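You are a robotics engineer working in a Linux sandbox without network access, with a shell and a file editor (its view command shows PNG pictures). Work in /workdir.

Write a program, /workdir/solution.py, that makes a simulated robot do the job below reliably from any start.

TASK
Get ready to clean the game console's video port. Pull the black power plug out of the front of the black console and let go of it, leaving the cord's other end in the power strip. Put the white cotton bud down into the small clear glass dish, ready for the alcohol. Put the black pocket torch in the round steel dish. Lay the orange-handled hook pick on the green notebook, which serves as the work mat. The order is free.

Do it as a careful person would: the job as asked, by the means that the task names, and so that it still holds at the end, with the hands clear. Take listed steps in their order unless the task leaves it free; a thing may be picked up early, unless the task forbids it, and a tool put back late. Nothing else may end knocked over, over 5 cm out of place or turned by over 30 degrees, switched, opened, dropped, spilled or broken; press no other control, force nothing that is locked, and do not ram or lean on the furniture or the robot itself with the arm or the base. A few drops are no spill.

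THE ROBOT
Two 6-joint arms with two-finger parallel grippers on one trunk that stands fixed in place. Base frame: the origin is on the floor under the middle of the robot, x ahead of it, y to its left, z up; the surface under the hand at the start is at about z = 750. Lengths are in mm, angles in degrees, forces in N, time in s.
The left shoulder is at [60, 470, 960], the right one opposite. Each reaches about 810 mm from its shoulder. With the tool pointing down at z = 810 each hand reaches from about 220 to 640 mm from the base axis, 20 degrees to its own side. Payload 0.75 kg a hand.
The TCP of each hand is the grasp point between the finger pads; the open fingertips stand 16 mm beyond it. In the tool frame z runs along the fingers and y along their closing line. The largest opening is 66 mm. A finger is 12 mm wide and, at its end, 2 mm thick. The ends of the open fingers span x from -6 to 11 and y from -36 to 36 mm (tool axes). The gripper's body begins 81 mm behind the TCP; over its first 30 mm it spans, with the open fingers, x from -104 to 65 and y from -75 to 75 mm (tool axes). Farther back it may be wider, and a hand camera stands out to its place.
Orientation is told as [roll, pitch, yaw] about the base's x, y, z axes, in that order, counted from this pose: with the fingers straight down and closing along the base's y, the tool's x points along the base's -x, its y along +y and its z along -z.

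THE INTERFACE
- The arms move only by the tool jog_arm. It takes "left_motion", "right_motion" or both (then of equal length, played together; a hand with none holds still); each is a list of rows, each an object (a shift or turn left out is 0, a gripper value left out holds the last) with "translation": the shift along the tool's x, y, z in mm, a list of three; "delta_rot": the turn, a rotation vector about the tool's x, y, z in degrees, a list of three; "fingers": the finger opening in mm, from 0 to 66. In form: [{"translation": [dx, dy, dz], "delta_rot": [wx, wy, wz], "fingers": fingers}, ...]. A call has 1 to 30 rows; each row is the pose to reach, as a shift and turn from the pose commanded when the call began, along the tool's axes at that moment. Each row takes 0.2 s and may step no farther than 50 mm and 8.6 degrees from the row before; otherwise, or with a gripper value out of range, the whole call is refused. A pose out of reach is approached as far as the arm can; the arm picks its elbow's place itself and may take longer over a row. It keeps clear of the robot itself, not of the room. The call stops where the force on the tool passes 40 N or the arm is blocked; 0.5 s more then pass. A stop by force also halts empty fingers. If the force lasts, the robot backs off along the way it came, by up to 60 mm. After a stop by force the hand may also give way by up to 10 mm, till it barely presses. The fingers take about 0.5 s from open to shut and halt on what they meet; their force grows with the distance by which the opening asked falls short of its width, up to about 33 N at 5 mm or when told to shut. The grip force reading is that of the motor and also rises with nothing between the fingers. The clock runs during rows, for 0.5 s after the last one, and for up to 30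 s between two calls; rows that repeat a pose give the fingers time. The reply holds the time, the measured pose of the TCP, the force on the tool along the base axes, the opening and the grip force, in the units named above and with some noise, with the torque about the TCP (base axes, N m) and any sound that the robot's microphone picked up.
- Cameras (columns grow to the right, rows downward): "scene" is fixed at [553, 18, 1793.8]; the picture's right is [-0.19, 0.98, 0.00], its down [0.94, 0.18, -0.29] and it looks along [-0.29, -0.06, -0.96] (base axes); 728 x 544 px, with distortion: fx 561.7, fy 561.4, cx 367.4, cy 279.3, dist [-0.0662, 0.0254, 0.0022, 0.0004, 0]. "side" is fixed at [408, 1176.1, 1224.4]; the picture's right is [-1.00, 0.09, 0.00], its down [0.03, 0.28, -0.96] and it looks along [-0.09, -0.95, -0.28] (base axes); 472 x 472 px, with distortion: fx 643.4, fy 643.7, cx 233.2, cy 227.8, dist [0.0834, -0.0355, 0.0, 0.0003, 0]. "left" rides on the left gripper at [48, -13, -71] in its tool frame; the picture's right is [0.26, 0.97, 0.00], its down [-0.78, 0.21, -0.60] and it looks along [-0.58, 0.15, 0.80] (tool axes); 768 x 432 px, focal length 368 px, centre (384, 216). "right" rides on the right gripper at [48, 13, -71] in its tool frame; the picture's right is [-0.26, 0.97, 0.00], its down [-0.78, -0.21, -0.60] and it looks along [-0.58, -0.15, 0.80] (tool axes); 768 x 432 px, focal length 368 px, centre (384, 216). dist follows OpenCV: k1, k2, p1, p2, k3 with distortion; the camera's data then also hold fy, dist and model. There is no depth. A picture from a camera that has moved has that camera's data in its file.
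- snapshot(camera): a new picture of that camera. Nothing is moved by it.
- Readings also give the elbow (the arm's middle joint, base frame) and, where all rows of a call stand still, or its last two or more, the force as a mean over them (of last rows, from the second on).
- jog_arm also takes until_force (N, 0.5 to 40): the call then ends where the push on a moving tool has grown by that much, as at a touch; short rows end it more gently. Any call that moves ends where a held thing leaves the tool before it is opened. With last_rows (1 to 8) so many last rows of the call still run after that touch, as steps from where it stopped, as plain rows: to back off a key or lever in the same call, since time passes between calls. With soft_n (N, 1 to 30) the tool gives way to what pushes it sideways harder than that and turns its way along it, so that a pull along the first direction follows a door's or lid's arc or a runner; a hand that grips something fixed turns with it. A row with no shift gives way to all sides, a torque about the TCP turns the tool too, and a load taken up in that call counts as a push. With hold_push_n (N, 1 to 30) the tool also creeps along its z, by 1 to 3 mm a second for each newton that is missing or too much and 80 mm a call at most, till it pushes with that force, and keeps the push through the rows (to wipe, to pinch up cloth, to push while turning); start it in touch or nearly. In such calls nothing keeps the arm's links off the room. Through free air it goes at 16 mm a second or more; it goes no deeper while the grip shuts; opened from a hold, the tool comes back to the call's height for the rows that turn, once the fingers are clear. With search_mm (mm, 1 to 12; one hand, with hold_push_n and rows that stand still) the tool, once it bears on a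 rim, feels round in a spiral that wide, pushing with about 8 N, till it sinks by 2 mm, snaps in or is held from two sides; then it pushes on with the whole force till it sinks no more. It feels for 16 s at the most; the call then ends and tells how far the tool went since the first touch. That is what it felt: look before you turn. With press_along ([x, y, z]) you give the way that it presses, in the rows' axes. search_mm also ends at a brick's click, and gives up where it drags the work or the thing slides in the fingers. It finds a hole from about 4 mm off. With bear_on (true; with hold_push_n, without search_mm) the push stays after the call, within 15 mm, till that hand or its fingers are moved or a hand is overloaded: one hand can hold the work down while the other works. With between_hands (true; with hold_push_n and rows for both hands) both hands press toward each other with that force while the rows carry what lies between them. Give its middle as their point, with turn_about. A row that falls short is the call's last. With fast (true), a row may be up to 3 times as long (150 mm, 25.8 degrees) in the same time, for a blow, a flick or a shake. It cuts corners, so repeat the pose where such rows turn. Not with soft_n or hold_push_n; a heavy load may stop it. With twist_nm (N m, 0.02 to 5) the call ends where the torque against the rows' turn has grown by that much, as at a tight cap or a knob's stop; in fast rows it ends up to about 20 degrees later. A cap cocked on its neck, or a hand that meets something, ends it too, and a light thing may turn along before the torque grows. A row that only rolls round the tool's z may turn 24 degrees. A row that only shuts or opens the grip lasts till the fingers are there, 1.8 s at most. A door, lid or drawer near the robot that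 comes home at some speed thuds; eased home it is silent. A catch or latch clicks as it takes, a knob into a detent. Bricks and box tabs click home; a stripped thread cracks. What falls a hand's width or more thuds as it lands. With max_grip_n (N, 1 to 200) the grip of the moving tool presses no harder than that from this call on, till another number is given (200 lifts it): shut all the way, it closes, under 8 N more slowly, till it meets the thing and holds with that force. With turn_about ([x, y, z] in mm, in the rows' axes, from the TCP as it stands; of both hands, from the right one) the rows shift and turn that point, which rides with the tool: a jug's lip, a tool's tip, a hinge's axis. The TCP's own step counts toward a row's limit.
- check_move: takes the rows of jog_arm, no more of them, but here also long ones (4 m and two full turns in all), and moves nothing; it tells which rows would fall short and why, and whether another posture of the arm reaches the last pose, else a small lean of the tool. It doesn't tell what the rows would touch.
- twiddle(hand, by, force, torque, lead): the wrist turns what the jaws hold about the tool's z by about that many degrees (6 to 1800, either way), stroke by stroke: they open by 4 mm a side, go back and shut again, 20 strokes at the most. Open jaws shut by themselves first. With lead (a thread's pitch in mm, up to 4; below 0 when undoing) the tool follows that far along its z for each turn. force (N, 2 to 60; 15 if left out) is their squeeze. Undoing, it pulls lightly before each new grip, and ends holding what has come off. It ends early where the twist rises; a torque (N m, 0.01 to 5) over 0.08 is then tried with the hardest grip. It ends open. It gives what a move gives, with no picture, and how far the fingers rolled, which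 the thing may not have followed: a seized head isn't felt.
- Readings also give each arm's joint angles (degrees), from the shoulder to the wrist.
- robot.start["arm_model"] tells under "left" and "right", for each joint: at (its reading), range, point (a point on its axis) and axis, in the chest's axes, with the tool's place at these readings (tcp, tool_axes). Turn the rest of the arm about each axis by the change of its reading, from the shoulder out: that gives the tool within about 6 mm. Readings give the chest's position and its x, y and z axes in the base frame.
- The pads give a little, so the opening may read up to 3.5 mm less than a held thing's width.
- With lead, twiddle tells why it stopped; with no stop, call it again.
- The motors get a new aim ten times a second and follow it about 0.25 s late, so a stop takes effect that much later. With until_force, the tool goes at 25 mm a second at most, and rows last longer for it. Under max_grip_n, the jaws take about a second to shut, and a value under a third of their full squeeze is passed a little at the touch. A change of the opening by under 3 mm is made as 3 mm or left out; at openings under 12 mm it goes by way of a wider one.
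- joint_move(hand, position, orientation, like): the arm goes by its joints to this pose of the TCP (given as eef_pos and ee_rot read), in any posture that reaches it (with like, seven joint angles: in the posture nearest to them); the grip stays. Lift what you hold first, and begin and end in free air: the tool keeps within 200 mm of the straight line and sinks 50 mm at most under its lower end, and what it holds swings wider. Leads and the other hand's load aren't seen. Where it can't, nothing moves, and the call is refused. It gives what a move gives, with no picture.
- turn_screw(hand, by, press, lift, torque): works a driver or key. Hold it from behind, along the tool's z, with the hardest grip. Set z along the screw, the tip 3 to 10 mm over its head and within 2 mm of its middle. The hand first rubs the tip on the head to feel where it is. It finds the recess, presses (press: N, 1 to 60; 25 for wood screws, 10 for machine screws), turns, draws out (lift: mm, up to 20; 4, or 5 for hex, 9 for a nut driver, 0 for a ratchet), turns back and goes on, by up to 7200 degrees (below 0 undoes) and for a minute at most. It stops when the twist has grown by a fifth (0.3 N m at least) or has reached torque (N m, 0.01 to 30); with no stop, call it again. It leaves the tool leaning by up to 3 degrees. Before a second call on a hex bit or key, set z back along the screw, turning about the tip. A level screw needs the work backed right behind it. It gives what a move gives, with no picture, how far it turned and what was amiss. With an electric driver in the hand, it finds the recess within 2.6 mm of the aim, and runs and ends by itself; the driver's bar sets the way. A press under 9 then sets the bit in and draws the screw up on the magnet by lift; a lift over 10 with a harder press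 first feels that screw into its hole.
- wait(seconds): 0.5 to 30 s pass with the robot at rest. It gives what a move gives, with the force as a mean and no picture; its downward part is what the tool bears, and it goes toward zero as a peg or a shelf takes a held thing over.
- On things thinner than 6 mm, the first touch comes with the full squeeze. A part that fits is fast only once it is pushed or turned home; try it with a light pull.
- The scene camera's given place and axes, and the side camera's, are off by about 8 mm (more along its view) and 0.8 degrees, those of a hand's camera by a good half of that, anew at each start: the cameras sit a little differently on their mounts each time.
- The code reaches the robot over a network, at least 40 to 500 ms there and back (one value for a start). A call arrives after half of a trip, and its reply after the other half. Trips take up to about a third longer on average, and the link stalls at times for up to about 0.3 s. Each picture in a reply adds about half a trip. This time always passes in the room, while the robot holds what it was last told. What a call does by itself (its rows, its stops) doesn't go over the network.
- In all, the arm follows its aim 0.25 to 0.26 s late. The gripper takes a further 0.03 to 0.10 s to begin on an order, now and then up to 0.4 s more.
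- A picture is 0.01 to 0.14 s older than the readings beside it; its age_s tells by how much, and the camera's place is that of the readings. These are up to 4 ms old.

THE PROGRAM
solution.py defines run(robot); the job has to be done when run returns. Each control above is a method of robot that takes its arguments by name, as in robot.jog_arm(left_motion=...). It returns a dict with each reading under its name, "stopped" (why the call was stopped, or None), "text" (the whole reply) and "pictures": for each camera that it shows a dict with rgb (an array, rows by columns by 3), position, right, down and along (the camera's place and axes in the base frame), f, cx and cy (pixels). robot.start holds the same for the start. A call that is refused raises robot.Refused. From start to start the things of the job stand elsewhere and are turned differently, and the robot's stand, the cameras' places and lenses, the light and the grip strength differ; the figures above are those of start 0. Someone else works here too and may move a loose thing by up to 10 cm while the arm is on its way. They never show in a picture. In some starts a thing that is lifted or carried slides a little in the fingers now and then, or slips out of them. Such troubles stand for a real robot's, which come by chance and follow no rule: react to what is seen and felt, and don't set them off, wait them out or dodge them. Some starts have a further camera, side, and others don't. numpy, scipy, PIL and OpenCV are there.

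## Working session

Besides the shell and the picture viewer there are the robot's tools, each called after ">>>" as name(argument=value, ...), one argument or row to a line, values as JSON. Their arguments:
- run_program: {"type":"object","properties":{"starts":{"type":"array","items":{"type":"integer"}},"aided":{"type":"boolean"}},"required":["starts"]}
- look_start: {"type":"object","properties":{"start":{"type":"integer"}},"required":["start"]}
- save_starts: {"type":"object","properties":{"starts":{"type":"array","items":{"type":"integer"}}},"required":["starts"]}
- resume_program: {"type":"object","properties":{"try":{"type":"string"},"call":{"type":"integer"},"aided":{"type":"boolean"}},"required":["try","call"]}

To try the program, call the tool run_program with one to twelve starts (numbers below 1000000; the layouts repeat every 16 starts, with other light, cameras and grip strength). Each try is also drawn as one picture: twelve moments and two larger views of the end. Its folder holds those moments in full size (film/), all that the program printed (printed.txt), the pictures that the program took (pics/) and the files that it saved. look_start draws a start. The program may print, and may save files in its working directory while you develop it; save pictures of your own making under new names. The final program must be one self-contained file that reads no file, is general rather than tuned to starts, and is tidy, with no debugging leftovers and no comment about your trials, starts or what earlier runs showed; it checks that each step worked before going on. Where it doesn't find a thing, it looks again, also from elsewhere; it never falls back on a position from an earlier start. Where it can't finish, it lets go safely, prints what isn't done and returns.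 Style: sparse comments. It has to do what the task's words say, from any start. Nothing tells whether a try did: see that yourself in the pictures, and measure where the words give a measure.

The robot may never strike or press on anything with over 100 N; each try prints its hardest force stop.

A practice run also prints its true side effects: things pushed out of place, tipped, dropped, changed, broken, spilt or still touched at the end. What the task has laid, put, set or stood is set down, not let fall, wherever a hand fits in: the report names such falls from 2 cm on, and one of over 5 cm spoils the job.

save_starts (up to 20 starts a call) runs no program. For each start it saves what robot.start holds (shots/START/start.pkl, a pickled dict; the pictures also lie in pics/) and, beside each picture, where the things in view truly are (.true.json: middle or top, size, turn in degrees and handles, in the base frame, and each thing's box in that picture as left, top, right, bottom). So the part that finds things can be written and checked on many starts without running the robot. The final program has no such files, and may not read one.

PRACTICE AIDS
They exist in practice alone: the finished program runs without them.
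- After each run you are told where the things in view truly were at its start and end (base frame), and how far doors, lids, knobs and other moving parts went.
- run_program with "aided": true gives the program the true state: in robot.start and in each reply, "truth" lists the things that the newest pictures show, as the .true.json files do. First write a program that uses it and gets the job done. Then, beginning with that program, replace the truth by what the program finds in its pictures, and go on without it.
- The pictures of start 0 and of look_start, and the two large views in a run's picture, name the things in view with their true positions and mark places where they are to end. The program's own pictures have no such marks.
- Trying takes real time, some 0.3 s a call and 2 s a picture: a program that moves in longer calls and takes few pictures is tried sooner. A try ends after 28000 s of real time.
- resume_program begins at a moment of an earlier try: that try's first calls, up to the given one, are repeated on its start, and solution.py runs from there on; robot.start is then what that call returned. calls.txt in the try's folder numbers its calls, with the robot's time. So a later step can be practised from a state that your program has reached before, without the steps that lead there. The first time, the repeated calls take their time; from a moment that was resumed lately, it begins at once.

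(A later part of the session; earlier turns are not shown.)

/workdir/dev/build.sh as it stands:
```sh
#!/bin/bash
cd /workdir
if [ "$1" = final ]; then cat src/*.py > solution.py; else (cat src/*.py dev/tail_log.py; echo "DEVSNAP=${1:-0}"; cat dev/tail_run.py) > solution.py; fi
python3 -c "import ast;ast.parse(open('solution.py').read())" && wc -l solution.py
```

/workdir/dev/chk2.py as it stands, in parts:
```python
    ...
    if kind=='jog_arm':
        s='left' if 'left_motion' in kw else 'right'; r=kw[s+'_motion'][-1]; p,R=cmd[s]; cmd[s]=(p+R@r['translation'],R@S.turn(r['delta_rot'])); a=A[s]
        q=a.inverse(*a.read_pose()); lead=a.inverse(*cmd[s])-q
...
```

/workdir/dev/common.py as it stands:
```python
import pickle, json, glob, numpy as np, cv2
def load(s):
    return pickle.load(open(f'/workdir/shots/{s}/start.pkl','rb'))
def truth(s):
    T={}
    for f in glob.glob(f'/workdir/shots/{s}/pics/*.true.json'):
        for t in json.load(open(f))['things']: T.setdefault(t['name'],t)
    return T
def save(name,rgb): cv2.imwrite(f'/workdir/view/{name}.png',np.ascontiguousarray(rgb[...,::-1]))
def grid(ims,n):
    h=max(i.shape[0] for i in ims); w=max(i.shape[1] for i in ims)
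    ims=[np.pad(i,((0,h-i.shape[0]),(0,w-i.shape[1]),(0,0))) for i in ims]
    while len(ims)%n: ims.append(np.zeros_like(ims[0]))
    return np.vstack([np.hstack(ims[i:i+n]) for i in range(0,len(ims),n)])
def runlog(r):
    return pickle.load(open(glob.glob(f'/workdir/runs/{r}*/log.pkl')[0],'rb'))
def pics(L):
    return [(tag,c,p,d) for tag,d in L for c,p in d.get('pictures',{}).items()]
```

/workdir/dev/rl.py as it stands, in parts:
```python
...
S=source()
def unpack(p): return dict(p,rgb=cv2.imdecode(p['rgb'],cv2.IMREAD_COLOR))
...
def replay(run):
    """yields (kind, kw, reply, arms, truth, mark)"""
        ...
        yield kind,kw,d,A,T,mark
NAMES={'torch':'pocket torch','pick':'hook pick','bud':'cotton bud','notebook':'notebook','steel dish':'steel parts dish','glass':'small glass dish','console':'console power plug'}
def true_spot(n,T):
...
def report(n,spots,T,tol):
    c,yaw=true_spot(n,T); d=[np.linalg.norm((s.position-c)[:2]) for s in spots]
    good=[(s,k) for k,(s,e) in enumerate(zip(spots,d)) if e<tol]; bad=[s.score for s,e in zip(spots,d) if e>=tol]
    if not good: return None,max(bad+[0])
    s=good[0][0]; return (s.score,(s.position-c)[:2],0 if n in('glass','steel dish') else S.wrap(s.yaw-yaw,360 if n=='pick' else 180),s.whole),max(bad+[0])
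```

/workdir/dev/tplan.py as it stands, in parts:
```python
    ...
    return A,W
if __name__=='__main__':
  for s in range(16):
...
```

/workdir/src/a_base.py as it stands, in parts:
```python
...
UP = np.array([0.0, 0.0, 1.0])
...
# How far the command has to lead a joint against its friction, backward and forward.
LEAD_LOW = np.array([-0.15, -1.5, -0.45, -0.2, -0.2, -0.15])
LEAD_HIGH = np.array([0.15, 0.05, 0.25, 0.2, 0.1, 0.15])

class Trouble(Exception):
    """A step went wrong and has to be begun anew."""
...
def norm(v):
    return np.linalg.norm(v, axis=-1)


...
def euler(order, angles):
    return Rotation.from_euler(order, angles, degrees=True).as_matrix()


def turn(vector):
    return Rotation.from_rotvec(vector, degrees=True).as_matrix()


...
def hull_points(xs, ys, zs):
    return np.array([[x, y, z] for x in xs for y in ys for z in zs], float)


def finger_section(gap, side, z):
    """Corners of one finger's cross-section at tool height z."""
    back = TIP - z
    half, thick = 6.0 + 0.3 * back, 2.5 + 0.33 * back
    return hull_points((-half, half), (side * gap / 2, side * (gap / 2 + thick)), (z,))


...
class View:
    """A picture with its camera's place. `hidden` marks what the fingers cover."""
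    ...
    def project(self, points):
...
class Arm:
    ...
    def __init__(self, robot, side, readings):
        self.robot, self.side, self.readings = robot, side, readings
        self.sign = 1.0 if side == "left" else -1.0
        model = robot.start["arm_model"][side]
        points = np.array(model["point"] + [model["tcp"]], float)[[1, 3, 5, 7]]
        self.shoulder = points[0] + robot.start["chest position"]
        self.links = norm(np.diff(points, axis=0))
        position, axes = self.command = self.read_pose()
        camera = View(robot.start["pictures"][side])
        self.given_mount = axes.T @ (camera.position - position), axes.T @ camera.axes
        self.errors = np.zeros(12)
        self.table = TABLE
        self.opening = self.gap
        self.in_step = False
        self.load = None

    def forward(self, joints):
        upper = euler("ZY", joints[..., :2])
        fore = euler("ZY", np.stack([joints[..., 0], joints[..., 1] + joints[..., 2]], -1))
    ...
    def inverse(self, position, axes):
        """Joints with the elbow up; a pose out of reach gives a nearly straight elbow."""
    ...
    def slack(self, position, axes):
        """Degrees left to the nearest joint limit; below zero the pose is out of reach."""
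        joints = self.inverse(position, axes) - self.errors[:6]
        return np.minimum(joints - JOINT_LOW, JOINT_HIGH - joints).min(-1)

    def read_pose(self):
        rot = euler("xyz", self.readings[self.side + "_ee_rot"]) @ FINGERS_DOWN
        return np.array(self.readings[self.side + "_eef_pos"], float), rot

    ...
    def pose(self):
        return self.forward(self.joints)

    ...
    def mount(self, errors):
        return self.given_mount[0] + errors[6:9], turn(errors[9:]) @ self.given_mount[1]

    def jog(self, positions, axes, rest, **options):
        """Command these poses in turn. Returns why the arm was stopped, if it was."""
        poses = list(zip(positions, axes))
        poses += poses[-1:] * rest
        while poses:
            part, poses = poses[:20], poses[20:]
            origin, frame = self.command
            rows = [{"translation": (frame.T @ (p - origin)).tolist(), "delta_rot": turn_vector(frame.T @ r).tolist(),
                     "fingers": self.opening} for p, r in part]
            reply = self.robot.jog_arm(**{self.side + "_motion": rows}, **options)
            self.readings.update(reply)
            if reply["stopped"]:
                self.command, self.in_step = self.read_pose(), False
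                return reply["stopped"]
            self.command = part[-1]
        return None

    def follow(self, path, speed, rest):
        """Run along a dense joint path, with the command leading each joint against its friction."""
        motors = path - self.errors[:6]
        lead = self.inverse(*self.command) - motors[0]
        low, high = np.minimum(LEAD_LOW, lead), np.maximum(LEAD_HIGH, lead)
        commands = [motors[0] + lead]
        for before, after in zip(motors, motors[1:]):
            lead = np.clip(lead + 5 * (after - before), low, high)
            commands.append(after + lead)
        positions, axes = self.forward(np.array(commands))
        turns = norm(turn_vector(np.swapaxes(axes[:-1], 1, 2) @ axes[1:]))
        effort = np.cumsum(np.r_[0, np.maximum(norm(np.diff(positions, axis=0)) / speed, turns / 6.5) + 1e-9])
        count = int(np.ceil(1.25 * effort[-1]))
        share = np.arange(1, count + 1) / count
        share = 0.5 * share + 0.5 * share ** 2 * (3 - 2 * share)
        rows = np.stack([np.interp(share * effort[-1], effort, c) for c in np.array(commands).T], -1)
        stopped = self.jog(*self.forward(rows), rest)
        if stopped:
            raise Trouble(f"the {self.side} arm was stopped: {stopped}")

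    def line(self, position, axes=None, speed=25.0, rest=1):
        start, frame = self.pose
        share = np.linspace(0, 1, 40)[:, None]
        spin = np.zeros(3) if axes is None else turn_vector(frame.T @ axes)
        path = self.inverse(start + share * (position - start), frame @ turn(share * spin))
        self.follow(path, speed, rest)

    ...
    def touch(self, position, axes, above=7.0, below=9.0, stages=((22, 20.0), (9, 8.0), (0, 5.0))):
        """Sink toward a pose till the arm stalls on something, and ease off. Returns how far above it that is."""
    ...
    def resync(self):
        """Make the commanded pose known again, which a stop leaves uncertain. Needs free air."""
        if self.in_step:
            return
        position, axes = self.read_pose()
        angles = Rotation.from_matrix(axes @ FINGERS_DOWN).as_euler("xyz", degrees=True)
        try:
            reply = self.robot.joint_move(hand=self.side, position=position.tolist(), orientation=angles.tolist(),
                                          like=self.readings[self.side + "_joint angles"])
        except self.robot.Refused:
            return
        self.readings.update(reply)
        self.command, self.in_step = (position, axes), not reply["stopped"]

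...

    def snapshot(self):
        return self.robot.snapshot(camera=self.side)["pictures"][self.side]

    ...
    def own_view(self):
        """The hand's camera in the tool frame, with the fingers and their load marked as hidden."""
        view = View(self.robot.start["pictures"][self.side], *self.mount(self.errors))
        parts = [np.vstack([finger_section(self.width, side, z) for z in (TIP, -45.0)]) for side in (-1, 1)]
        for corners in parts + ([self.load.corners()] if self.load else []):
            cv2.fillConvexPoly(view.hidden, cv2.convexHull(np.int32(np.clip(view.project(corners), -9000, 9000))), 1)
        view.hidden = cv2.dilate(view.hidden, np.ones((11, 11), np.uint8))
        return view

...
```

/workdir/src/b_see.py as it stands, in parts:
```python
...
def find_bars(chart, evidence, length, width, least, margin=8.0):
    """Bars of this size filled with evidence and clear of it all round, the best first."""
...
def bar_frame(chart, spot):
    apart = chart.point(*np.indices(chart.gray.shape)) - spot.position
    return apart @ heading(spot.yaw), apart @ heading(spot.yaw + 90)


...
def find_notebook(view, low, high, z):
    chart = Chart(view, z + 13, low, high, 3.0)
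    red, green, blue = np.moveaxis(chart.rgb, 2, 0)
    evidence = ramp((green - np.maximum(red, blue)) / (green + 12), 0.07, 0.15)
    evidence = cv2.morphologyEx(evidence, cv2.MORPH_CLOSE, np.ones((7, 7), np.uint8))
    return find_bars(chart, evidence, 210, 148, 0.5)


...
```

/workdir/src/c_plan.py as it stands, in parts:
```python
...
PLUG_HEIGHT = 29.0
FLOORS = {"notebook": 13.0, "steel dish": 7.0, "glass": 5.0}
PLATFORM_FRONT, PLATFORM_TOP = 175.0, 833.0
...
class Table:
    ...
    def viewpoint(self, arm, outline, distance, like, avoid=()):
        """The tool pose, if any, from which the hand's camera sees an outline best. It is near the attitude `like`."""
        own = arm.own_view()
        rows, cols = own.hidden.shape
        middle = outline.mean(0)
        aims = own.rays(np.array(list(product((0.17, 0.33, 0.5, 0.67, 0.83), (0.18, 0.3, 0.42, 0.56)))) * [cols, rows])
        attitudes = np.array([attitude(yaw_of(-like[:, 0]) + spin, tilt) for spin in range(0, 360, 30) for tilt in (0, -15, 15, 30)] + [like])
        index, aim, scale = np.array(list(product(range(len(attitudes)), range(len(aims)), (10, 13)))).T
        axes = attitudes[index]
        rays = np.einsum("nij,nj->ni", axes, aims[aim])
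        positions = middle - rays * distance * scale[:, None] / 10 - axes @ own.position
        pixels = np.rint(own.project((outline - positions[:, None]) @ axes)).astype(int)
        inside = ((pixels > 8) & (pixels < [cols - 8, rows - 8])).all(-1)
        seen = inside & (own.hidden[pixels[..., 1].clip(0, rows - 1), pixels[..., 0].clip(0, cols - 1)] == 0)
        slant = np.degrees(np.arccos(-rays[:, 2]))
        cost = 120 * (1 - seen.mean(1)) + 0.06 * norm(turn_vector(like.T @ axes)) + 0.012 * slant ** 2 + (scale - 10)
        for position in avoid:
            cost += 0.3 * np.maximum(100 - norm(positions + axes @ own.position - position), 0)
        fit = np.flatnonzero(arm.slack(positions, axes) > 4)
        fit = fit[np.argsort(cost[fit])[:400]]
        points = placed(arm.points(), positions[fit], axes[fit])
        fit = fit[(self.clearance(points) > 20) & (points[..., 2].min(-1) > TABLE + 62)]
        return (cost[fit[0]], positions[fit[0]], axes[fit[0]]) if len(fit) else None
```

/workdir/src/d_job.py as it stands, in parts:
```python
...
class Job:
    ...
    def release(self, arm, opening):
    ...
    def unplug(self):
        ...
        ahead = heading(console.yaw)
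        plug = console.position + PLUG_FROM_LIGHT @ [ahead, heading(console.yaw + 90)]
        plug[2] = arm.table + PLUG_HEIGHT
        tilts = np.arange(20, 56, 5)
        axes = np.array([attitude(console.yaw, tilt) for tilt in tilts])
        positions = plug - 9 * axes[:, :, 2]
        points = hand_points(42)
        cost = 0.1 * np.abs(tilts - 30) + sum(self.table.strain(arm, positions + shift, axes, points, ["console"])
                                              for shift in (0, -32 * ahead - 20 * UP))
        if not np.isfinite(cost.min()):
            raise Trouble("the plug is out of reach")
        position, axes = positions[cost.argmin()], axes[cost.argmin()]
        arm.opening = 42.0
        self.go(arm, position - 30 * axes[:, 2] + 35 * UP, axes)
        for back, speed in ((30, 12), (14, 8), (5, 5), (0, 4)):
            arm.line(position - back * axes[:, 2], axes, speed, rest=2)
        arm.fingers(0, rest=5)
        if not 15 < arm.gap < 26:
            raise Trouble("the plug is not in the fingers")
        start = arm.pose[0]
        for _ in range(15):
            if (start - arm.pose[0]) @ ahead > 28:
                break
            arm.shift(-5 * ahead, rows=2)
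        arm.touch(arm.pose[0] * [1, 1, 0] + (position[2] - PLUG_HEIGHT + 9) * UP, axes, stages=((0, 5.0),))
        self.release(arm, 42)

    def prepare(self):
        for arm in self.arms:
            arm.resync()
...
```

View /workdir/runs/006_start0/film.png

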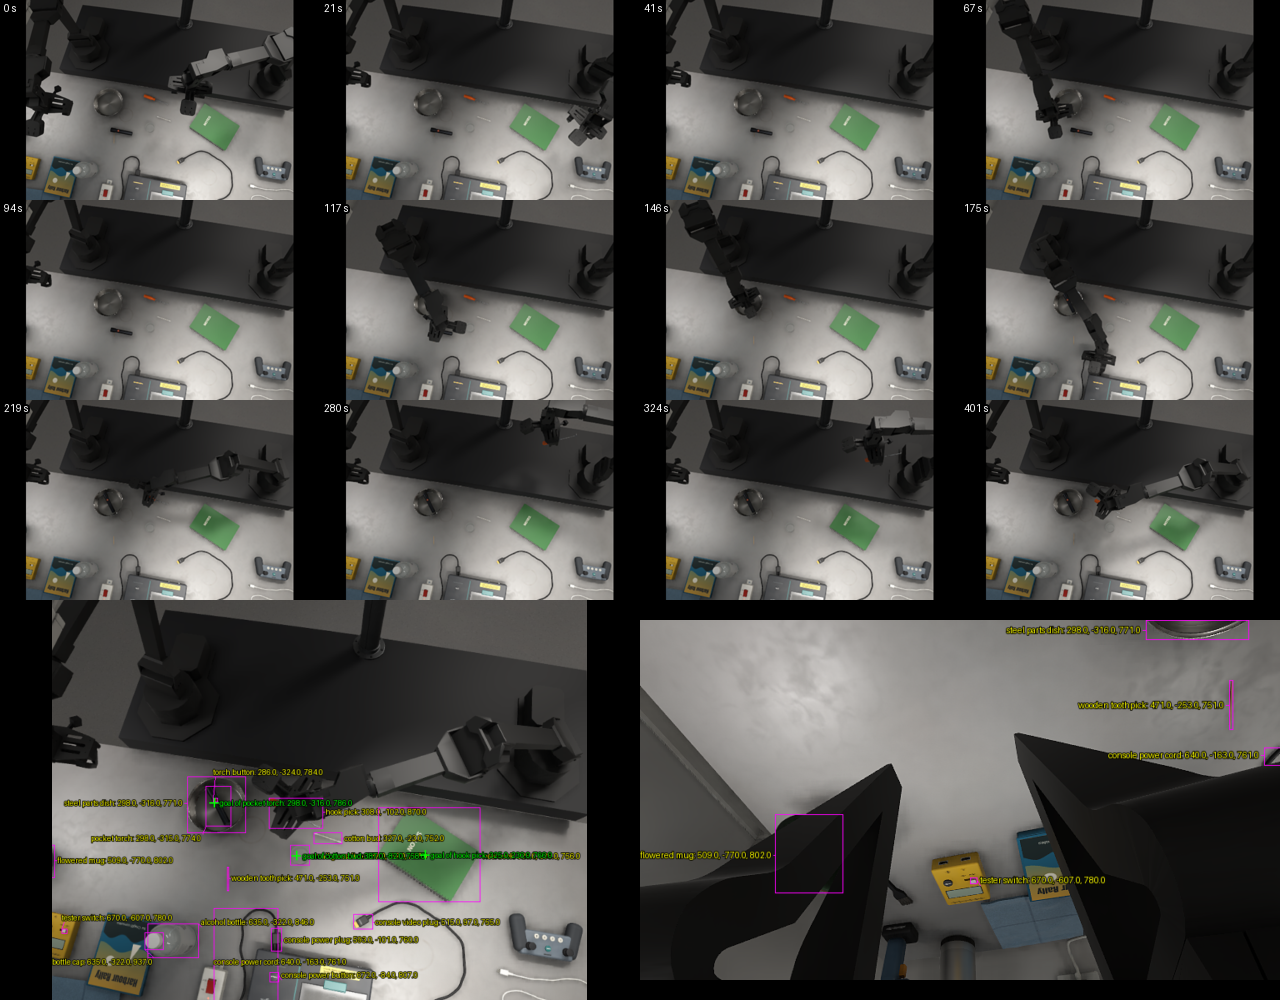

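```bash
cd /workdir/dev; cat > mont.py <<'E'
import sys,glob,cv2
from common import *
run=sys.argv[1]; d=glob.glob(f'/workdir/runs/{run}*/')[0]
sc=float(sys.argv[3]) if len(sys.argv)>3 else 0.66
ims=[]
for c in sys.argv[2].split(','):
    for f in sorted(glob.glob(d+'pics/%03d_*.png'%int(c))):
        im=cv2.imread(f)[...,::-1]; im=cv2.resize(im,None,fx=sc,fy=sc,interpolation=cv2.INTER_AREA); cv2.putText(im,c,(5,18),0,0.6,(255,0,0),2); ims.append(im)
save('m',grid(ims,min(len(ims),int(sys.argv[4]) if len(sys.argv)>4 else 3)))
E
python3 mont.py 006 72,75,85,93,111,131,134,157,55
python3 - <<'E'
from rl import *
n=0
for kind,kw,d,A,T,mark in replay('006'):
    n+=kind not in('mark','start')
    if 95<=n<=115 and kind=='jog_arm':
        a=A['right']; print(n,a.pose[0],'cmd rows',len(kw['right_motion']),np.array(d['right_wrist_force']),d['right_finger_gap'],d['text'][-60:].replace('\n',' ') if 'sound' in d['text'] else '',[t['centre'] for t in d.get('truth') or [] if t['name']=='console power plug'])
    if kind=='snapshot' and n>90:
        p=[t['centre'] for t in d.get('truth') or [] if t['name']=='console power plug']
        if p: print(n,p)
E
```

```text
91 [[607.0, -98.0, 779.0]]
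93 [[607.0, -98.0, 779.0]]
95 [581.1 -97.6 802.2] cmd rows 8 [-9.5 -9.1  5.3] 41.9  [[607.0, -98.0, 779.0]]
96 [593.  -96.6 791.4] cmd rows 5 [-16.1 -15.2   4.6] 41.9  [[607.0, -98.0, 779.0]]
97 [599.3 -99.6 783.2] cmd rows 6 [-16.3 -13.8   6.5] 41.9  [[607.0, -98.0, 779.0]]
98 [603.  -98.1 779.6] cmd rows 6 [-15.1 -12.9   7.3] 41.9  [[607.0, -98.0, 779.0]]
99 [603.8 -97.2 780. ] cmd rows 6 [-14.  -11.7   6.7] 20.7  [[607.0, -98.0, 779.0]]
100 [603.7 -97.2 779.7] cmd rows 3 [18.5 15.4 -0.9] 20.7  [[607.0, -98.0, 779.0]]
101 [601.  -97.8 780. ] cmd rows 3 [28.2 20.9  0.5] 20.7  [[605.0, -99.0, 779.0]]
102 [594.1 -97.5 779.6] cmd rows 3 [16.4 12.2 -1.2] 20.7  [[598.0, -98.0, 778.0]]
103 [584.5 -99.8 769.9] cmd rows 3 [13.  11.9 -0.2] 20.7  [[588.0, -101.0, 769.0]]
104 [ 581.7 -101.   770. ] cmd rows 3 [18.1 14.1  0.5] 20.7  [[585.0, -102.0, 769.0]]
105 [ 577.5 -101.6  769.9] cmd rows 3 [18.  13.2  0. ] 20.7  [[581.0, -103.0, 769.0]]
106 [ 572.5 -102.3  770. ] cmd rows 3 [16.7 13.3 -0.1] 20.7  [[576.0, -103.0, 769.0]]
107 [ 571.3 -102.4  769.6] cmd rows 4 [15.1 13.9 -1.1] 20.7  [[574.0, -104.0, 769.0]]
108 [ 571.  -102.2  769.6] cmd rows 2 [12.5 12.   0. ] 20.7  [[574.0, -103.0, 769.0]]
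109 [ 570.3 -101.7  769.8] cmd rows 2 [12.8 11.5 -0.7] 20.7  [[574.0, -103.0, 769.0]]
110 [ 570.2 -101.7  769.8] cmd rows 1 [13.8 10.8 -1.2] 20.7  [[574.0, -103.0, 769.0]]
111 [[574.0, -103.0, 769.0]]
112 [ 568.6 -100.   769.8] cmd rows 2 [ 9.8  7.4 -6.6] 25.7  [[592.0, -101.0, 760.0]]
113 [568.4 -99.5 770.2] cmd rows 2 [ 6.3  4.6 -3.7] 33.7  [[593.0, -101.0, 760.0]]
114 [568.2 -98.9 770.5] cmd rows 2 [ 8.7  7.  -4.9] 41.7  [[593.0, -101.0, 760.0]]
115 [ 545.4 -102.9  807.3] cmd rows 6 [13.2 12.1 -9.1] 41.7  [[593.0, -101.0, 760.0]]
120 [[593.0, -101.0, 760.0]]
131 [[593.0, -101.0, 760.0]]
134 [[593.0, -101.0, 760.0]]
138 [[593.0, -101.0, 760.0]]
143 [[593.0, -101.0, 760.0]]
147 [[593.0, -101.0, 760.0]]
151 [[593.0, -101.0, 760.0]]
153 [[593.0, -101.0, 760.0]]
155 [[593.0, -101.0, 760.0]]
157 [[593.0, -101.0, 760.0]]
160 [[593.0, -101.0, 760.0]]
162 [[593.0, -101.0, 760.0]]
165 [[593.0, -101.0, 760.0]]
168 [[593.0, -101.0, 760.0]]
171 [[593.0, -101.0, 760.0]]
173 [[593.0, -101.0, 760.0]]
175 [[593.0, -101.0, 760.0]]
177 [[593.0, -101.0, 760.0]]
180 [[593.0, -101.0, 760.0]]
182 [[593.0, -101.0, 760.0]]
184 [[593.0, -101.0, 760.0]]
186 [[593.0, -101.0, 760.0]]
188 [[593.0, -101.0, 760.0]]
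191 [[593.0, -101.0, 760.0]]
193 [[593.0, -101.0, 760.0]]
196 [[593.0, -101.0, 760.0]]
198 [[593.0, -101.0, 760.0]]
201 [[593.0, -101.0, 760.0]]
203 [[593.0, -101.0, 760.0]]
206 [[593.0, -101.0, 760.0]]
208 [[593.0, -101.0, 760.0]]
210 [[593.0, -101.0, 760.0]]
212 [[593.0, -101.0, 760.0]]
214 [[593.0, -101.0, 760.0]]Traceback (most recent call last):
  File "/workdir/dev/mont.py", line 9, in <module>
    save('m',grid(ims,min(len(ims),int(sys.argv[4]) if len(sys.argv)>4 else 3)))
             ~~~~^^^^^^^^^^^^^^^^^^^^^^^^^^^^^^^^^^^^^^^^^^^^^^^^^^^^^^^^^^^^^^
  File "/workdir/dev/common.py", line 11, in grid
    h=max(i.shape[0] for i in ims); w=max(i.shape[1] for i in ims)
ValueError: max() iterable argument is empty
```

View /workdir/view/m.png

```text
The path /workdir/view/m.png does not exist. Please provide a valid path.
```

```bash
cd /workdir/dev; ls ../runs/006_start0/pics | grep png | tr '\n' ' '; head -12 ../runs/006_start0/calls.txt | cut -c1-150
cat > mont.py <<'E'
import sys
from rl import *
want=[int(c) for c in sys.argv[2].split(',')]; sc=float(sys.argv[3]) if len(sys.argv)>3 else 0.66
n=0; ims={}
for kind,kw,d in runlog(sys.argv[1]):
    n+=kind not in('mark','start')
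    if kind=='snapshot' and n in want:
        im=cv2.resize(unpack(d['pictures'][kw['camera']])['rgb'],None,fx=sc,fy=sc,interpolation=cv2.INTER_AREA); cv2.putText(im,str(n),(5,18),0,0.6,(255,0,0),2); ims[n]=im
ims=[ims[n] for n in want if n in ims]
save('m',grid(ims,min(len(ims),int(sys.argv[4]) if len(sys.argv)>4 else 3)))
E
python3 mont.py 006 72,75,85,93,111,131,134,157,57
```

```text
000_left.png 000_right.png 000_scene.png 000_side.png 006_scene.png 008_left.png 011_left.png 013_left.png 016_left.png 018_left.png 021_left.png 023_left.png 026_left.png 030_right.png 033_right.png 035_right.png 038_right.png 040_right.png 043_right.png 045_right.png 048_right.png 054_right.png 059_left.png 063_right.png 066_right.png 068_right.png 071_right.png 073_right.png 076_right.png 091_right.png 095_right.png 097_right.png 106_right.png 113_right.png 115_right.png 136_right.png 147_left.png 159_left.png 162_left.png 167_left.png 173_left.png 178_left.png 183_left.png 185_left.png 187_scene.png 189_left.png 192_left.png 194_left.png 198_left.png 201_left.png 204_left.png 207_left.png 209_left.png 211_left.png 214_left.png 217_left.png 219_left.png 221_left.png 223_left.png 226_left.png 229_left.png 232_left.png 234_left.png 237_left.png 240_left.png 243_left.png 245_left.png 247_left.png 249_left.png 251_left.png 1 0.9 s joint_move
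2 1.7 s joint_move
3 6.0 s jog_arm
4 8.2 s jog_arm
5 8.3 s snapshot
6 11.4 s jog_arm
7 11.4 s snapshot
8 14.3 s jog_arm
9 14.3 s snapshot
10 17.0 s jog_arm
11 17.1 s snapshot
12 21.1 s jog_arm
```

View /workdir/view/m.png

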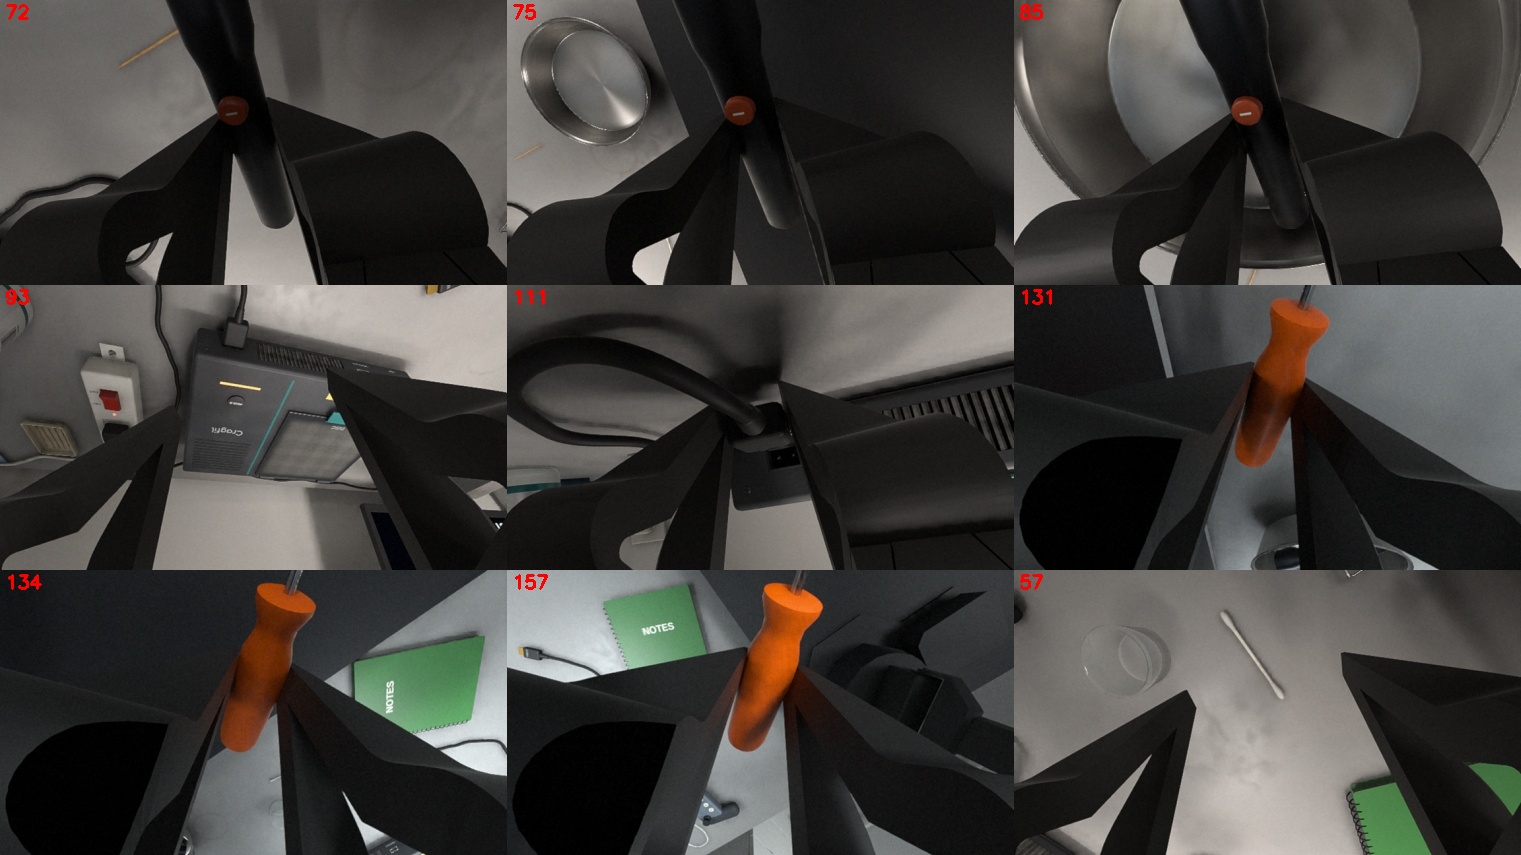

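```bash
cd /workdir/dev; cat > jt.py <<'E'
from rl import *
def cmds(run):
    n=0; C={}
    for kind,kw,d,A,T,mark in replay(run):
        n+=kind not in('mark','start')
        if kind=='joint_move': C[kw['hand']]=(np.array(kw['position']),S.euler('xyz',kw['orientation'])@S.FINGERS_DOWN)
        if kind=='jog_arm':
            side='left' if 'left_motion' in kw else 'right'; a=A[side]; row=kw[side+'_motion'][-1]; p,R=C[side]
            C[side]=(p+R@row['translation'],R@S.turn(row['delta_rot']))
            if d['stopped']: C[side]=a.read_pose()
            yield n,a,a.inverse(*C[side]),a.inverse(*a.read_pose()),d,kw
if __name__=='__main__':
    np.set_printoptions(precision=2); prev={}
    for n,a,c,m,d,kw in cmds(sys.argv[1]):
        if int(sys.argv[2])<=n<=int(sys.argv[3]): print(n,a.side[0],'q',m.round(0),'dq',m-prev.get(a.side,m),'lead',c-m,a.pose[0].round(1))
        prev[a.side]=m
E
python3 jt.py 006 92 110;  python3 jt.py 006 60 70; python3 jt.py 006 121 130
```

```text
92 r q [ 36. -30.  26.   0.  80.   8.] dq [ 0.17  0.1  -0.46 -0.   -0.65  0.23] lead [ 0.09 -1.97 -1.49 -0.06  0.1   0.3 ] [ 555.3 -105.3  945.3]
94 r q [ 43. -31.  57. -48.  41.  78.] dq [  7.4   -0.5   31.08 -48.21 -39.76  69.88] lead [ 0.03 -1.79  0.04 -0.02 -0.31 -0.1 ] [582.3 -96.6 843.8]
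95 r q [ 43. -27.  57. -51.  38.  82.] dq [-0.13  4.13  0.3  -3.19 -2.76  4.08] lead [-0.14 -0.22 -0.78 -0.62 -0.05  0.51] [581.1 -97.6 802.2]
96 r q [ 43. -23.  53. -50.  38.  80.] dq [-0.71  3.2  -4.15  0.87  0.34 -1.52] lead [-0.26 -0.5  -0.48 -0.29 -0.19  0.22] [593.  -96.6 791.4]
97 r q [ 42. -22.  51. -50.  38.  80.] dq [-0.62  1.63 -1.65  0.24 -0.12 -0.58] lead [-0.19 -0.43 -0.67 -0.12 -0.42 -0.18] [599.3 -99.6 783.2]
98 r q [ 42. -21.  50. -50.  37.  79.] dq [-0.29  0.96 -1.22  0.49 -0.55 -0.87] lead [-0.09 -0.42 -0.89 -0.11 -0.09  0.07] [603.  -98.1 779.6]
99 r q [ 42. -21.  50. -49.  38.  78.] dq [ 0.    0.2  -0.56  0.52  0.22 -0.5 ] lead [-0.09 -0.62 -0.34 -0.63 -0.31  0.56] [603.8 -97.2 780. ]
100 r q [ 42. -21.  50. -50.  37.  80.] dq [ 0.1  -0.05  0.49 -1.42 -0.33  1.39] lead [ 0.16 -1.38  0.85 -0.18 -0.31  0.6 ] [603.7 -97.2 779.7]
101 r q [ 42. -21.  52. -52.  36.  81.] dq [ 0.11 -0.76  1.71 -1.55 -0.93  1.17] lead [ 0.4  -1.4   0.76  0.42  0.34  0.84] [601.  -97.8 780. ]
102 r q [ 42. -22.  54. -53.  36.  83.] dq [ 0.49 -0.87  1.76 -0.6  -0.06  1.7 ] lead [ 0.27 -1.28  0.56  0.08  0.14  0.53] [594.1 -97.5 779.6]
103 r q [ 43. -22.  56. -53.  36.  85.] dq [ 0.51 -0.17  2.02 -0.71 -0.    1.92] lead [ 0.11 -1.83  0.05 -0.13 -0.09 -0.01] [584.5 -99.8 769.9]
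104 r q [ 43. -23.  57. -55.  36.  86.] dq [ 0.18 -0.52  1.24 -1.34 -0.26  1.63] lead [ 0.3  -2.01  0.28  0.3  -0.03 -0.28] [ 581.7 -101.   770. ]
105 r q [ 43. -24.  58. -55.  36.  87.] dq [ 0.27 -0.59  1.2  -0.55 -0.03  0.87] lead [ 0.39 -2.1   0.51 -0.04 -0.18  0.2 ] [ 577.5 -101.6  769.9]
106 r q [ 44. -24.  60. -56.  36.  89.] dq [ 0.38 -0.69  1.51 -1.14 -0.07  1.74] lead [ 0.39 -2.08  0.38  0.23 -0.25 -0.21] [ 572.5 -102.3  770. ]
107 r q [ 44. -25.  61. -58.  35.  91.] dq [ 0.1  -0.28  1.02 -1.9  -0.67  2.04] lead [ 0.29 -2.5   0.46 -0.13 -0.35 -0.05] [ 571.3 -102.4  769.6]
108 r q [ 44. -25.  61. -58.  35.  91.] dq [ 0.   -0.04  0.1  -0.07 -0.12  0.08] lead [ 0.29 -2.21  0.32 -0.31 -0.33  0.16] [ 571.  -102.2  769.6]
109 r q [ 44. -25.  61. -59.  35.  91.] dq [ 0.1  -0.07  0.15 -0.27 -0.01  0.19] lead [ 0.18 -1.91  0.12 -0.28 -0.42  0.26] [ 570.3 -101.7  769.8]
110 r q [ 44. -25.  61. -59.  35.  91.] dq [ 0.01 -0.01  0.03 -0.02 -0.    0.03] lead [ 0.18 -2.28  0.16  0.13 -0.26 -0.23] [ 570.2 -101.7  769.8]
60 r q [ 33. -48.  83.   2.  57. -55.] dq [ -5.52   0.89  10.55  11.29 -21.73  -8.93] lead [-0.2  -0.24  0.06  0.48 -0.32 -0.38] [ 433.3 -219.3  820.9]
61 r q [ 33. -48.  83.   2.  56. -54.] dq [-0.06  0.88  0.3   0.65 -1.19  0.23] lead [-0.05 -0.27  0.05  0.12 -0.4   0.09] [ 432.5 -218.2  812.6]
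62 r q [ 33. -45.  84.   2.  53. -55.] dq [ 0.05  2.32  0.51 -0.21 -3.15 -0.32] lead [ 0.18 -0.25  0.14 -0.35 -0.27  0.11] [ 433.6 -217.8  792.1]
63 r q [ 33. -44.  84.   1.  51. -54.] dq [ 0.24  1.53  0.43 -0.79 -1.86  0.6 ] lead [-0.03 -0.25 -0.06  0.28 -0.04 -0.19] [ 432.8 -218.6  778.4]
64 r q [ 33. -43.  84.   2.  50. -55.] dq [-0.22  1.06 -0.05  0.71 -1.14 -0.31] lead [-0.14 -0.22 -0.62  0.21 -0.01 -0.22] [ 433.5 -217.9  770.2]
65 r q [ 33. -42.  84.   2.  50. -54.] dq [-0.01  0.24 -0.05 -0.15 -0.35  0.08] lead [-0.13 -0.21 -0.56  0.37  0.08 -0.31] [ 434.3 -217.9  768.5]
66 r q [ 33. -42.  84.   2.  49. -55.] dq [-0.05  0.1   0.06  0.11 -0.21 -0.13] lead [-0.08 -0.06 -0.6   0.27  0.03 -0.19] [ 434.4 -218.   767.5]
67 r q [ 33. -42.  84.   2.  49. -55.] dq [-0.01  0.02 -0.02 -0.   -0.   -0.01] lead [-0.07  0.16 -0.57  0.28 -0.23 -0.2 ] [ 434.5 -218.   767.4]
68 r q [ 33. -42.  84.   2.  49. -55.] dq [ 0.01 -0.01  0.01 -0.08 -0.08  0.06] lead [-0.08  0.42 -0.57  0.36 -0.4  -0.27] [ 434.8 -218.   767.4]
69 r q [ 33. -42.  84.   2.  49. -54.] dq [-0.01  0.02 -0.02  0.   -0.    0.09] lead [-0.07  0.03 -0.56  0.35 -0.02 -0.34] [ 434.9 -218.   767.3]
70 r q [ 33. -42.  84.   2.  49. -55.] dq [-0.06  0.07 -0.18  0.13 -0.08 -0.25] lead [-0.01 -0.04 -0.38  0.22  0.06 -0.09] [ 436.1 -217.4  767.5]
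121 l q [-72. -21.  32.  -5.  74.  30.] dq [  4.33   6.91   2.67 -19.86 -19.11 -53.43] lead [ 0.16 -0.62  0.12 -0.21 -0.41 -0.07] [ 231.9 -110.9  812.1]
122 l q [-72. -21.  32.  -5.  73.  31.] dq [ 0.06  0.02  0.29 -0.03 -1.1   0.2 ] lead [ 0.11 -2.12  0.37 -0.21 -0.58  0.12] [ 233.3 -113.1  810.8]
123 l q [-72. -19.  34.  -5.  70.  30.] dq [-0.13  1.37  1.5  -0.01 -3.02 -0.09] lead [-0.05 -0.39  0.04 -0.3  -0.3   0.47] [ 232.2 -113.1  789.4]
124 l q [-72. -18.  34.  -5.  68.  31.] dq [ 0.05  1.09  0.77 -0.14 -1.45  0.74] lead [ 0.18 -0.38 -0.48 -0.31 -0.04  0.19] [ 231.8 -111.   774.3]
125 l q [-72. -17.  33.  -5.  68.  31.] dq [ 0.01  1.12 -0.87 -0.04 -0.59 -0.34] lead [ 0.19 -0.69 -0.18 -0.31 -0.32  0.01] [ 232.7 -113.5  767.6]
126 l q [-72. -17.  34.  -5.  68.  31.] dq [-0.04 -0.02  0.2   0.09 -0.23 -0.06] lead [ 0.23 -0.48 -0.35 -0.41 -0.3   0.09] [ 232.6 -113.3  766.8]
127 l q [-72. -17.  34.  -5.  68.  31.] dq [-0.    0.01  0.08  0.01 -0.1  -0.1 ] lead [ 0.23 -0.31 -0.4  -0.43 -0.41  0.21] [ 232.6 -113.2  766.3]
128 l q [-72. -17.  34.  -5.  68.  31.] dq [ 0.04  0.1  -0.19 -0.09  0.15  0.06] lead [ 0.19 -0.56 -0.23 -0.33 -0.38  0.13] [ 232.7 -113.3  766.3]
129 l q [-72. -17.  33.  -5.  68.  31.] dq [ 0.03  0.02 -0.03 -0.06 -0.07  0.05] lead [ 0.17 -0.58 -0.2  -0.27 -0.31  0.08] [ 232.9 -113.6  766.3]
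130 l q [-72. -20.  32.  -5.  74.  30.] dq [ 0.06 -3.24 -1.58  0.43  6.6  -0.8 ] lead [ 0.1  -3.02 -1.19  0.02  0.54 -0.04] [ 232.4 -108.   806.2]
```

```bash
cd /workdir/dev; cat > fm.py <<'E'
from rl import *
n=0; ims=[]
for kind,kw,d,A,T,mark in replay('006'):
    n+=kind not in('mark','start')
    if kind=='snapshot' and n in (57,72,134,111):
        a=A[kw['camera']]; im=unpack(d['pictures'][kw['camera']])['rgb']; im=np.uint8(255*(im/255.)**0.55); own=S.View(unpack(d['pictures'][kw['camera']]),*a.mount(a.errors))
        for side in(-1,1):
            g=a.gap/2
            P=[np.vstack([S.finger_section(a.gap,side,z) for z in (16,-45)]), S.hull_points((-12,20),(side*(g+8),side*(g+42)),(-29,-48))]
            for c,col in zip(P,((0,255,0),(255,0,0))): cv2.polylines(im,[cv2.convexHull(np.int32(own.project(c)))],True,col,1)
        ims.append(im)
save('m',grid(ims,2))
E
python3 fm.py
```

```text
(no output)
```

View /workdir/view/m.png

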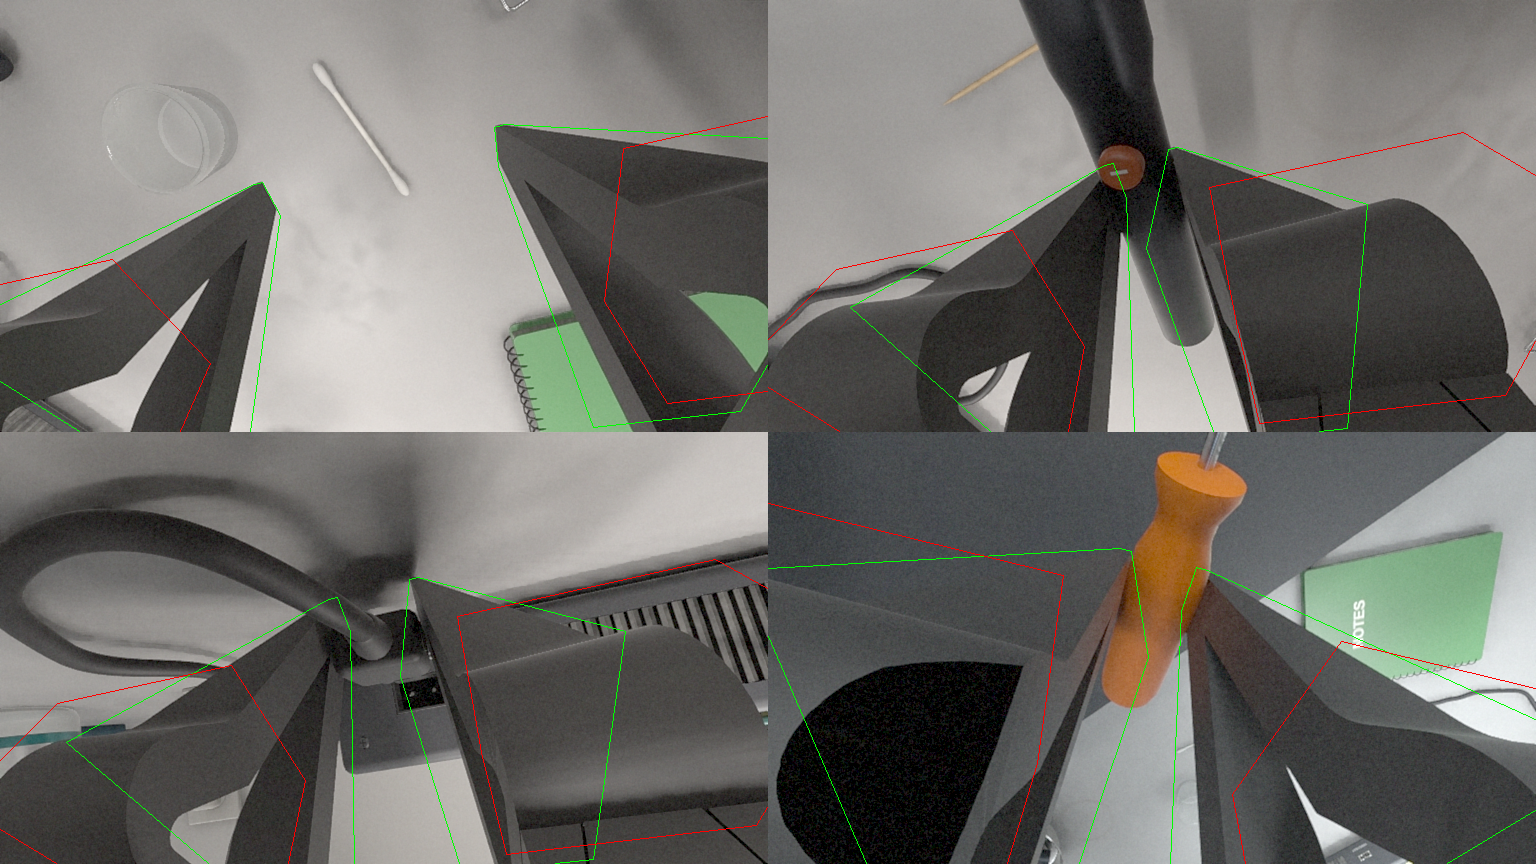

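```bash
cd /workdir; python3 - <<'E'
p='/workdir/src/a_base.py'; s=open(p).read()
s=s.replace('''LEAD_LOW = np.array([-0.15, -1.5, -0.45, -0.2, -0.2, -0.15])
LEAD_HIGH = np.array([0.15, 0.05, 0.25, 0.2, 0.1, 0.15])''','''LEADS = np.array([[-0.15, -1.8, -0.6, -0.25, -0.3, -0.2], [0.15, -0.15, 0.2, 0.25, 0.1, 0.2]])
LEAD_SPREAD = np.array([0.3, 1.4, 0.8, 0.3, 0.3, 0.3])''')
s=s.replace('''        self.load = None

    def forward''','''        self.load = None
        self.leads = LEADS.copy()

    def forward''')
s=s.replace("low, high = np.minimum(LEAD_LOW, lead), np.maximum(LEAD_HIGH, lead)","low, high = np.minimum(self.leads[0], lead), np.maximum(self.leads[1], lead)")
s=s.replace('''        stopped = self.jog(*self.forward(rows), rest)
        if stopped:
            raise Trouble(f"the {self.side} arm was stopped: {stopped}")
''','''        stopped = self.jog(*self.forward(rows), rest)
        if stopped:
            raise Trouble(f"the {self.side} arm was stopped: {stopped}")
        reached = self.inverse(*self.read_pose())
        for way, sign in enumerate((-1, 1)):
            went = (sign * (reached - motors[0]) > 0.3) & (sign * (motors[-1] - motors[-8]) > 0)
            self.leads[way, went] += 0.75 * (commands[-1] - reached - self.leads[way])[went]
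        self.leads = np.clip(self.leads, LEADS - LEAD_SPREAD, LEADS + LEAD_SPREAD)
''')
s=s.replace('''        for corners in parts + ([self.load''','''        parts += [hull_points((-12, 15), side * (self.width / 2 + np.array([6, 42])), (-29, -48)) for side in (-1, 1)]
        for corners in parts + ([self.load''')
open(p,'w').write(s)

p='/workdir/src/c_plan.py'; s=open(p).read()
s=s.replace('"steel dish": 7.0','"steel dish": 13.5')
s=s.replace('''        fit = np.flatnonzero(arm.slack(positions, axes) > 4)
''','''        ahead = (positions[:, 0] > PLATFORM_FRONT) & (norm((positions - arm.shoulder)[:, :2]) > 220)
        fit = np.flatnonzero(ahead & (arm.slack(positions, axes) > 4))
''')
open(p,'w').write(s)

p='/workdir/src/b_see.py'; s=open(p).read()
s=s.replace('''    return find_bars(chart, evidence, 210, 148, 0.5)
''','''    spots = find_bars(chart, evidence, 210, 148, 0.5)
    for spot in spots:
        along, across = bar_frame(chart, spot)
        spot.whole = bool(chart.valid[(np.abs(along) < 110) & (np.abs(across) < 80)].mean() > 0.8)
    return spots
''')
open(p,'w').write(s)

p='/workdir/src/d_job.py'; s=open(p).read()
old=s[s.index("        start = arm.pose[0]\n        for _ in range(15):"):s.index("        self.release(arm, 42)")]
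s=s.replace(old,'''        start = arm.pose[0]
        for _ in range(12):
            drawn = (start - arm.pose[0]) @ ahead
            if drawn > 22:
                break
            arm.line(start - (drawn + 6) * ahead, axes, 3.0)
        rest = start - 40 * ahead - (PLUG_HEIGHT - 9) * UP
        arm.line(start - 40 * ahead, axes, 6.0)
        arm.touch(rest, axes, above=5, stages=((7, 5.0), (0, 5.0)))
''')
s=s.replace("for shift in (0, -32 * ahead - 20 * UP))","for shift in (0, -40 * ahead - 20 * UP))")
open(p,'w').write(s)
E
dev/build.sh 1
```

```text
1220 solution.py
```

>>> run_program(
  starts=[0],
  aided=true,
)

```text
start 0: the program ran to its end; ended at 338 s after 195 calls; force stops 0; side effects: none; picture: runs/007_start0/film.png
truly, at the start (base frame, mm): console power plug middle [607.0, -98.0, 779.0], turned -90.0 degrees; cotton bud middle [327.0, -23.0, 752.0], turned -99.0 degrees; small glass dish middle [387.0, -82.0, 767.0], turned 152.0 degrees; pocket torch middle [431.0, -220.0, 760.0], turned -91.0 degrees; steel parts dish middle [298.0, -316.0, 771.0], turned 102.0 degrees; hook pick middle [233.0, -80.0, 758.0], turned 79.0 degrees; notebook middle [325.0, 236.0, 756.0], turned 155.0 degrees; bottle cap middle [635.0, -322.0, 937.0], turned -102.0 degrees; alcohol bottle middle [635.0, -322.0, 846.0], turned -102.0 degrees; torch button middle [430.0, -235.0, 770.0], slid to -0.0 (shut 0.0, open 2.0); wooden toothpick middle [465.0, -253.0, 753.0], turned 13.0 degrees; console video plug middle [515.0, 97.0, 755.0], turned -140.0 degrees; blue case lid middle [695.0, -456.0, 763.0], turned to -0.0 degrees (shut 0.0, open 178.0); disc case middle [695.0, -455.0, 756.0], turned -90.0 degrees; tester switch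 middle [670.0, -607.0, 780.0], slid to 0.0 (shut 0.0, open 12.0); power strip switch middle [722.0, -225.0, 783.0], turned to 12.0 degrees (shut -12.0, open 12.0)
truly, at the end (base frame, mm): console power plug middle [592.0, -97.0, 760.0], turned -77.0 degrees; cotton bud middle [380.0, -72.0, 779.0], turned -49.0 degrees; small glass dish middle [387.0, -82.0, 767.0], turned 152.0 degrees; pocket torch middle [299.0, -317.0, 774.0], turned 180.0 degrees; steel parts dish middle [298.0, -316.0, 771.0], turned 102.0 degrees; hook pick middle [324.0, 238.0, 771.0], turned -110.0 degrees; notebook middle [325.0, 236.0, 756.0], turned 155.0 degrees; number two button middle [482.0, 544.0, 779.0], slid to -0.0 (shut 0.0, open 2.0); number three button middle [482.0, 525.0, 779.0], slid to -0.0 (shut 0.0, open 2.0); number one button middle [482.0, 563.0, 779.0], slid to -0.0 (shut 0.0, open 2.0); number four button middle [482.0, 506.0, 779.0], slid to -0.0 (shut 0.0, open 2.0); left thumb stick middle [507.0, 579.0, 791.0], turned to 0.0 degrees (shut 0.0, open 20.0); right thumb stick middle [507.0, 491.0, 791.0], turned to 0.0 degrees (shut 0.0, open 20.0); link button middle [506.0, 535.0, 779.0], slid to -0.0 (shut 0.0, open 2.0); game controller middle [480.0, 535.0, 764.0], turned -90.0 degrees; left stick dome middle [507.0, 579.0, 778.0], turned to -0.0 degrees (shut 0.0, open 20.0)
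truly, parts that move: torch button slides from 0 (shut) to 2 (open) mm: -0 at the start, -0 to -0 on the way, -0 at the end; blue case lid turns from 0 (shut) to 178 (open) degrees: -0 at the start, -0 to -0 on the way, -0 at the end; tester switch slides from 0 (shut) to 12 (open) mm: 0 at the start, 0 to 0 on the way, 0 at the end; power strip switch turns from -12 (shut) to 12 (open) degrees: 12 at the start, 12 to 12 on the way, 12 at the end; number two button slides from 0 (shut) to 2 (open) mm: -0 at the start, -0 to -0 on the way, -0 at the end; number three button slides from 0 (shut) to 2 (open) mm: -0 at the start, -0 to -0 on the way, -0 at the end; number one button slides from 0 (shut) to 2 (open) mm: -0 at the start, -0 to -0 on the way, -0 at the end; number four button slides from 0 (shut) to 2 (open) mm: -0 at the start, -0 to -0 on the way, -0 at the end
```

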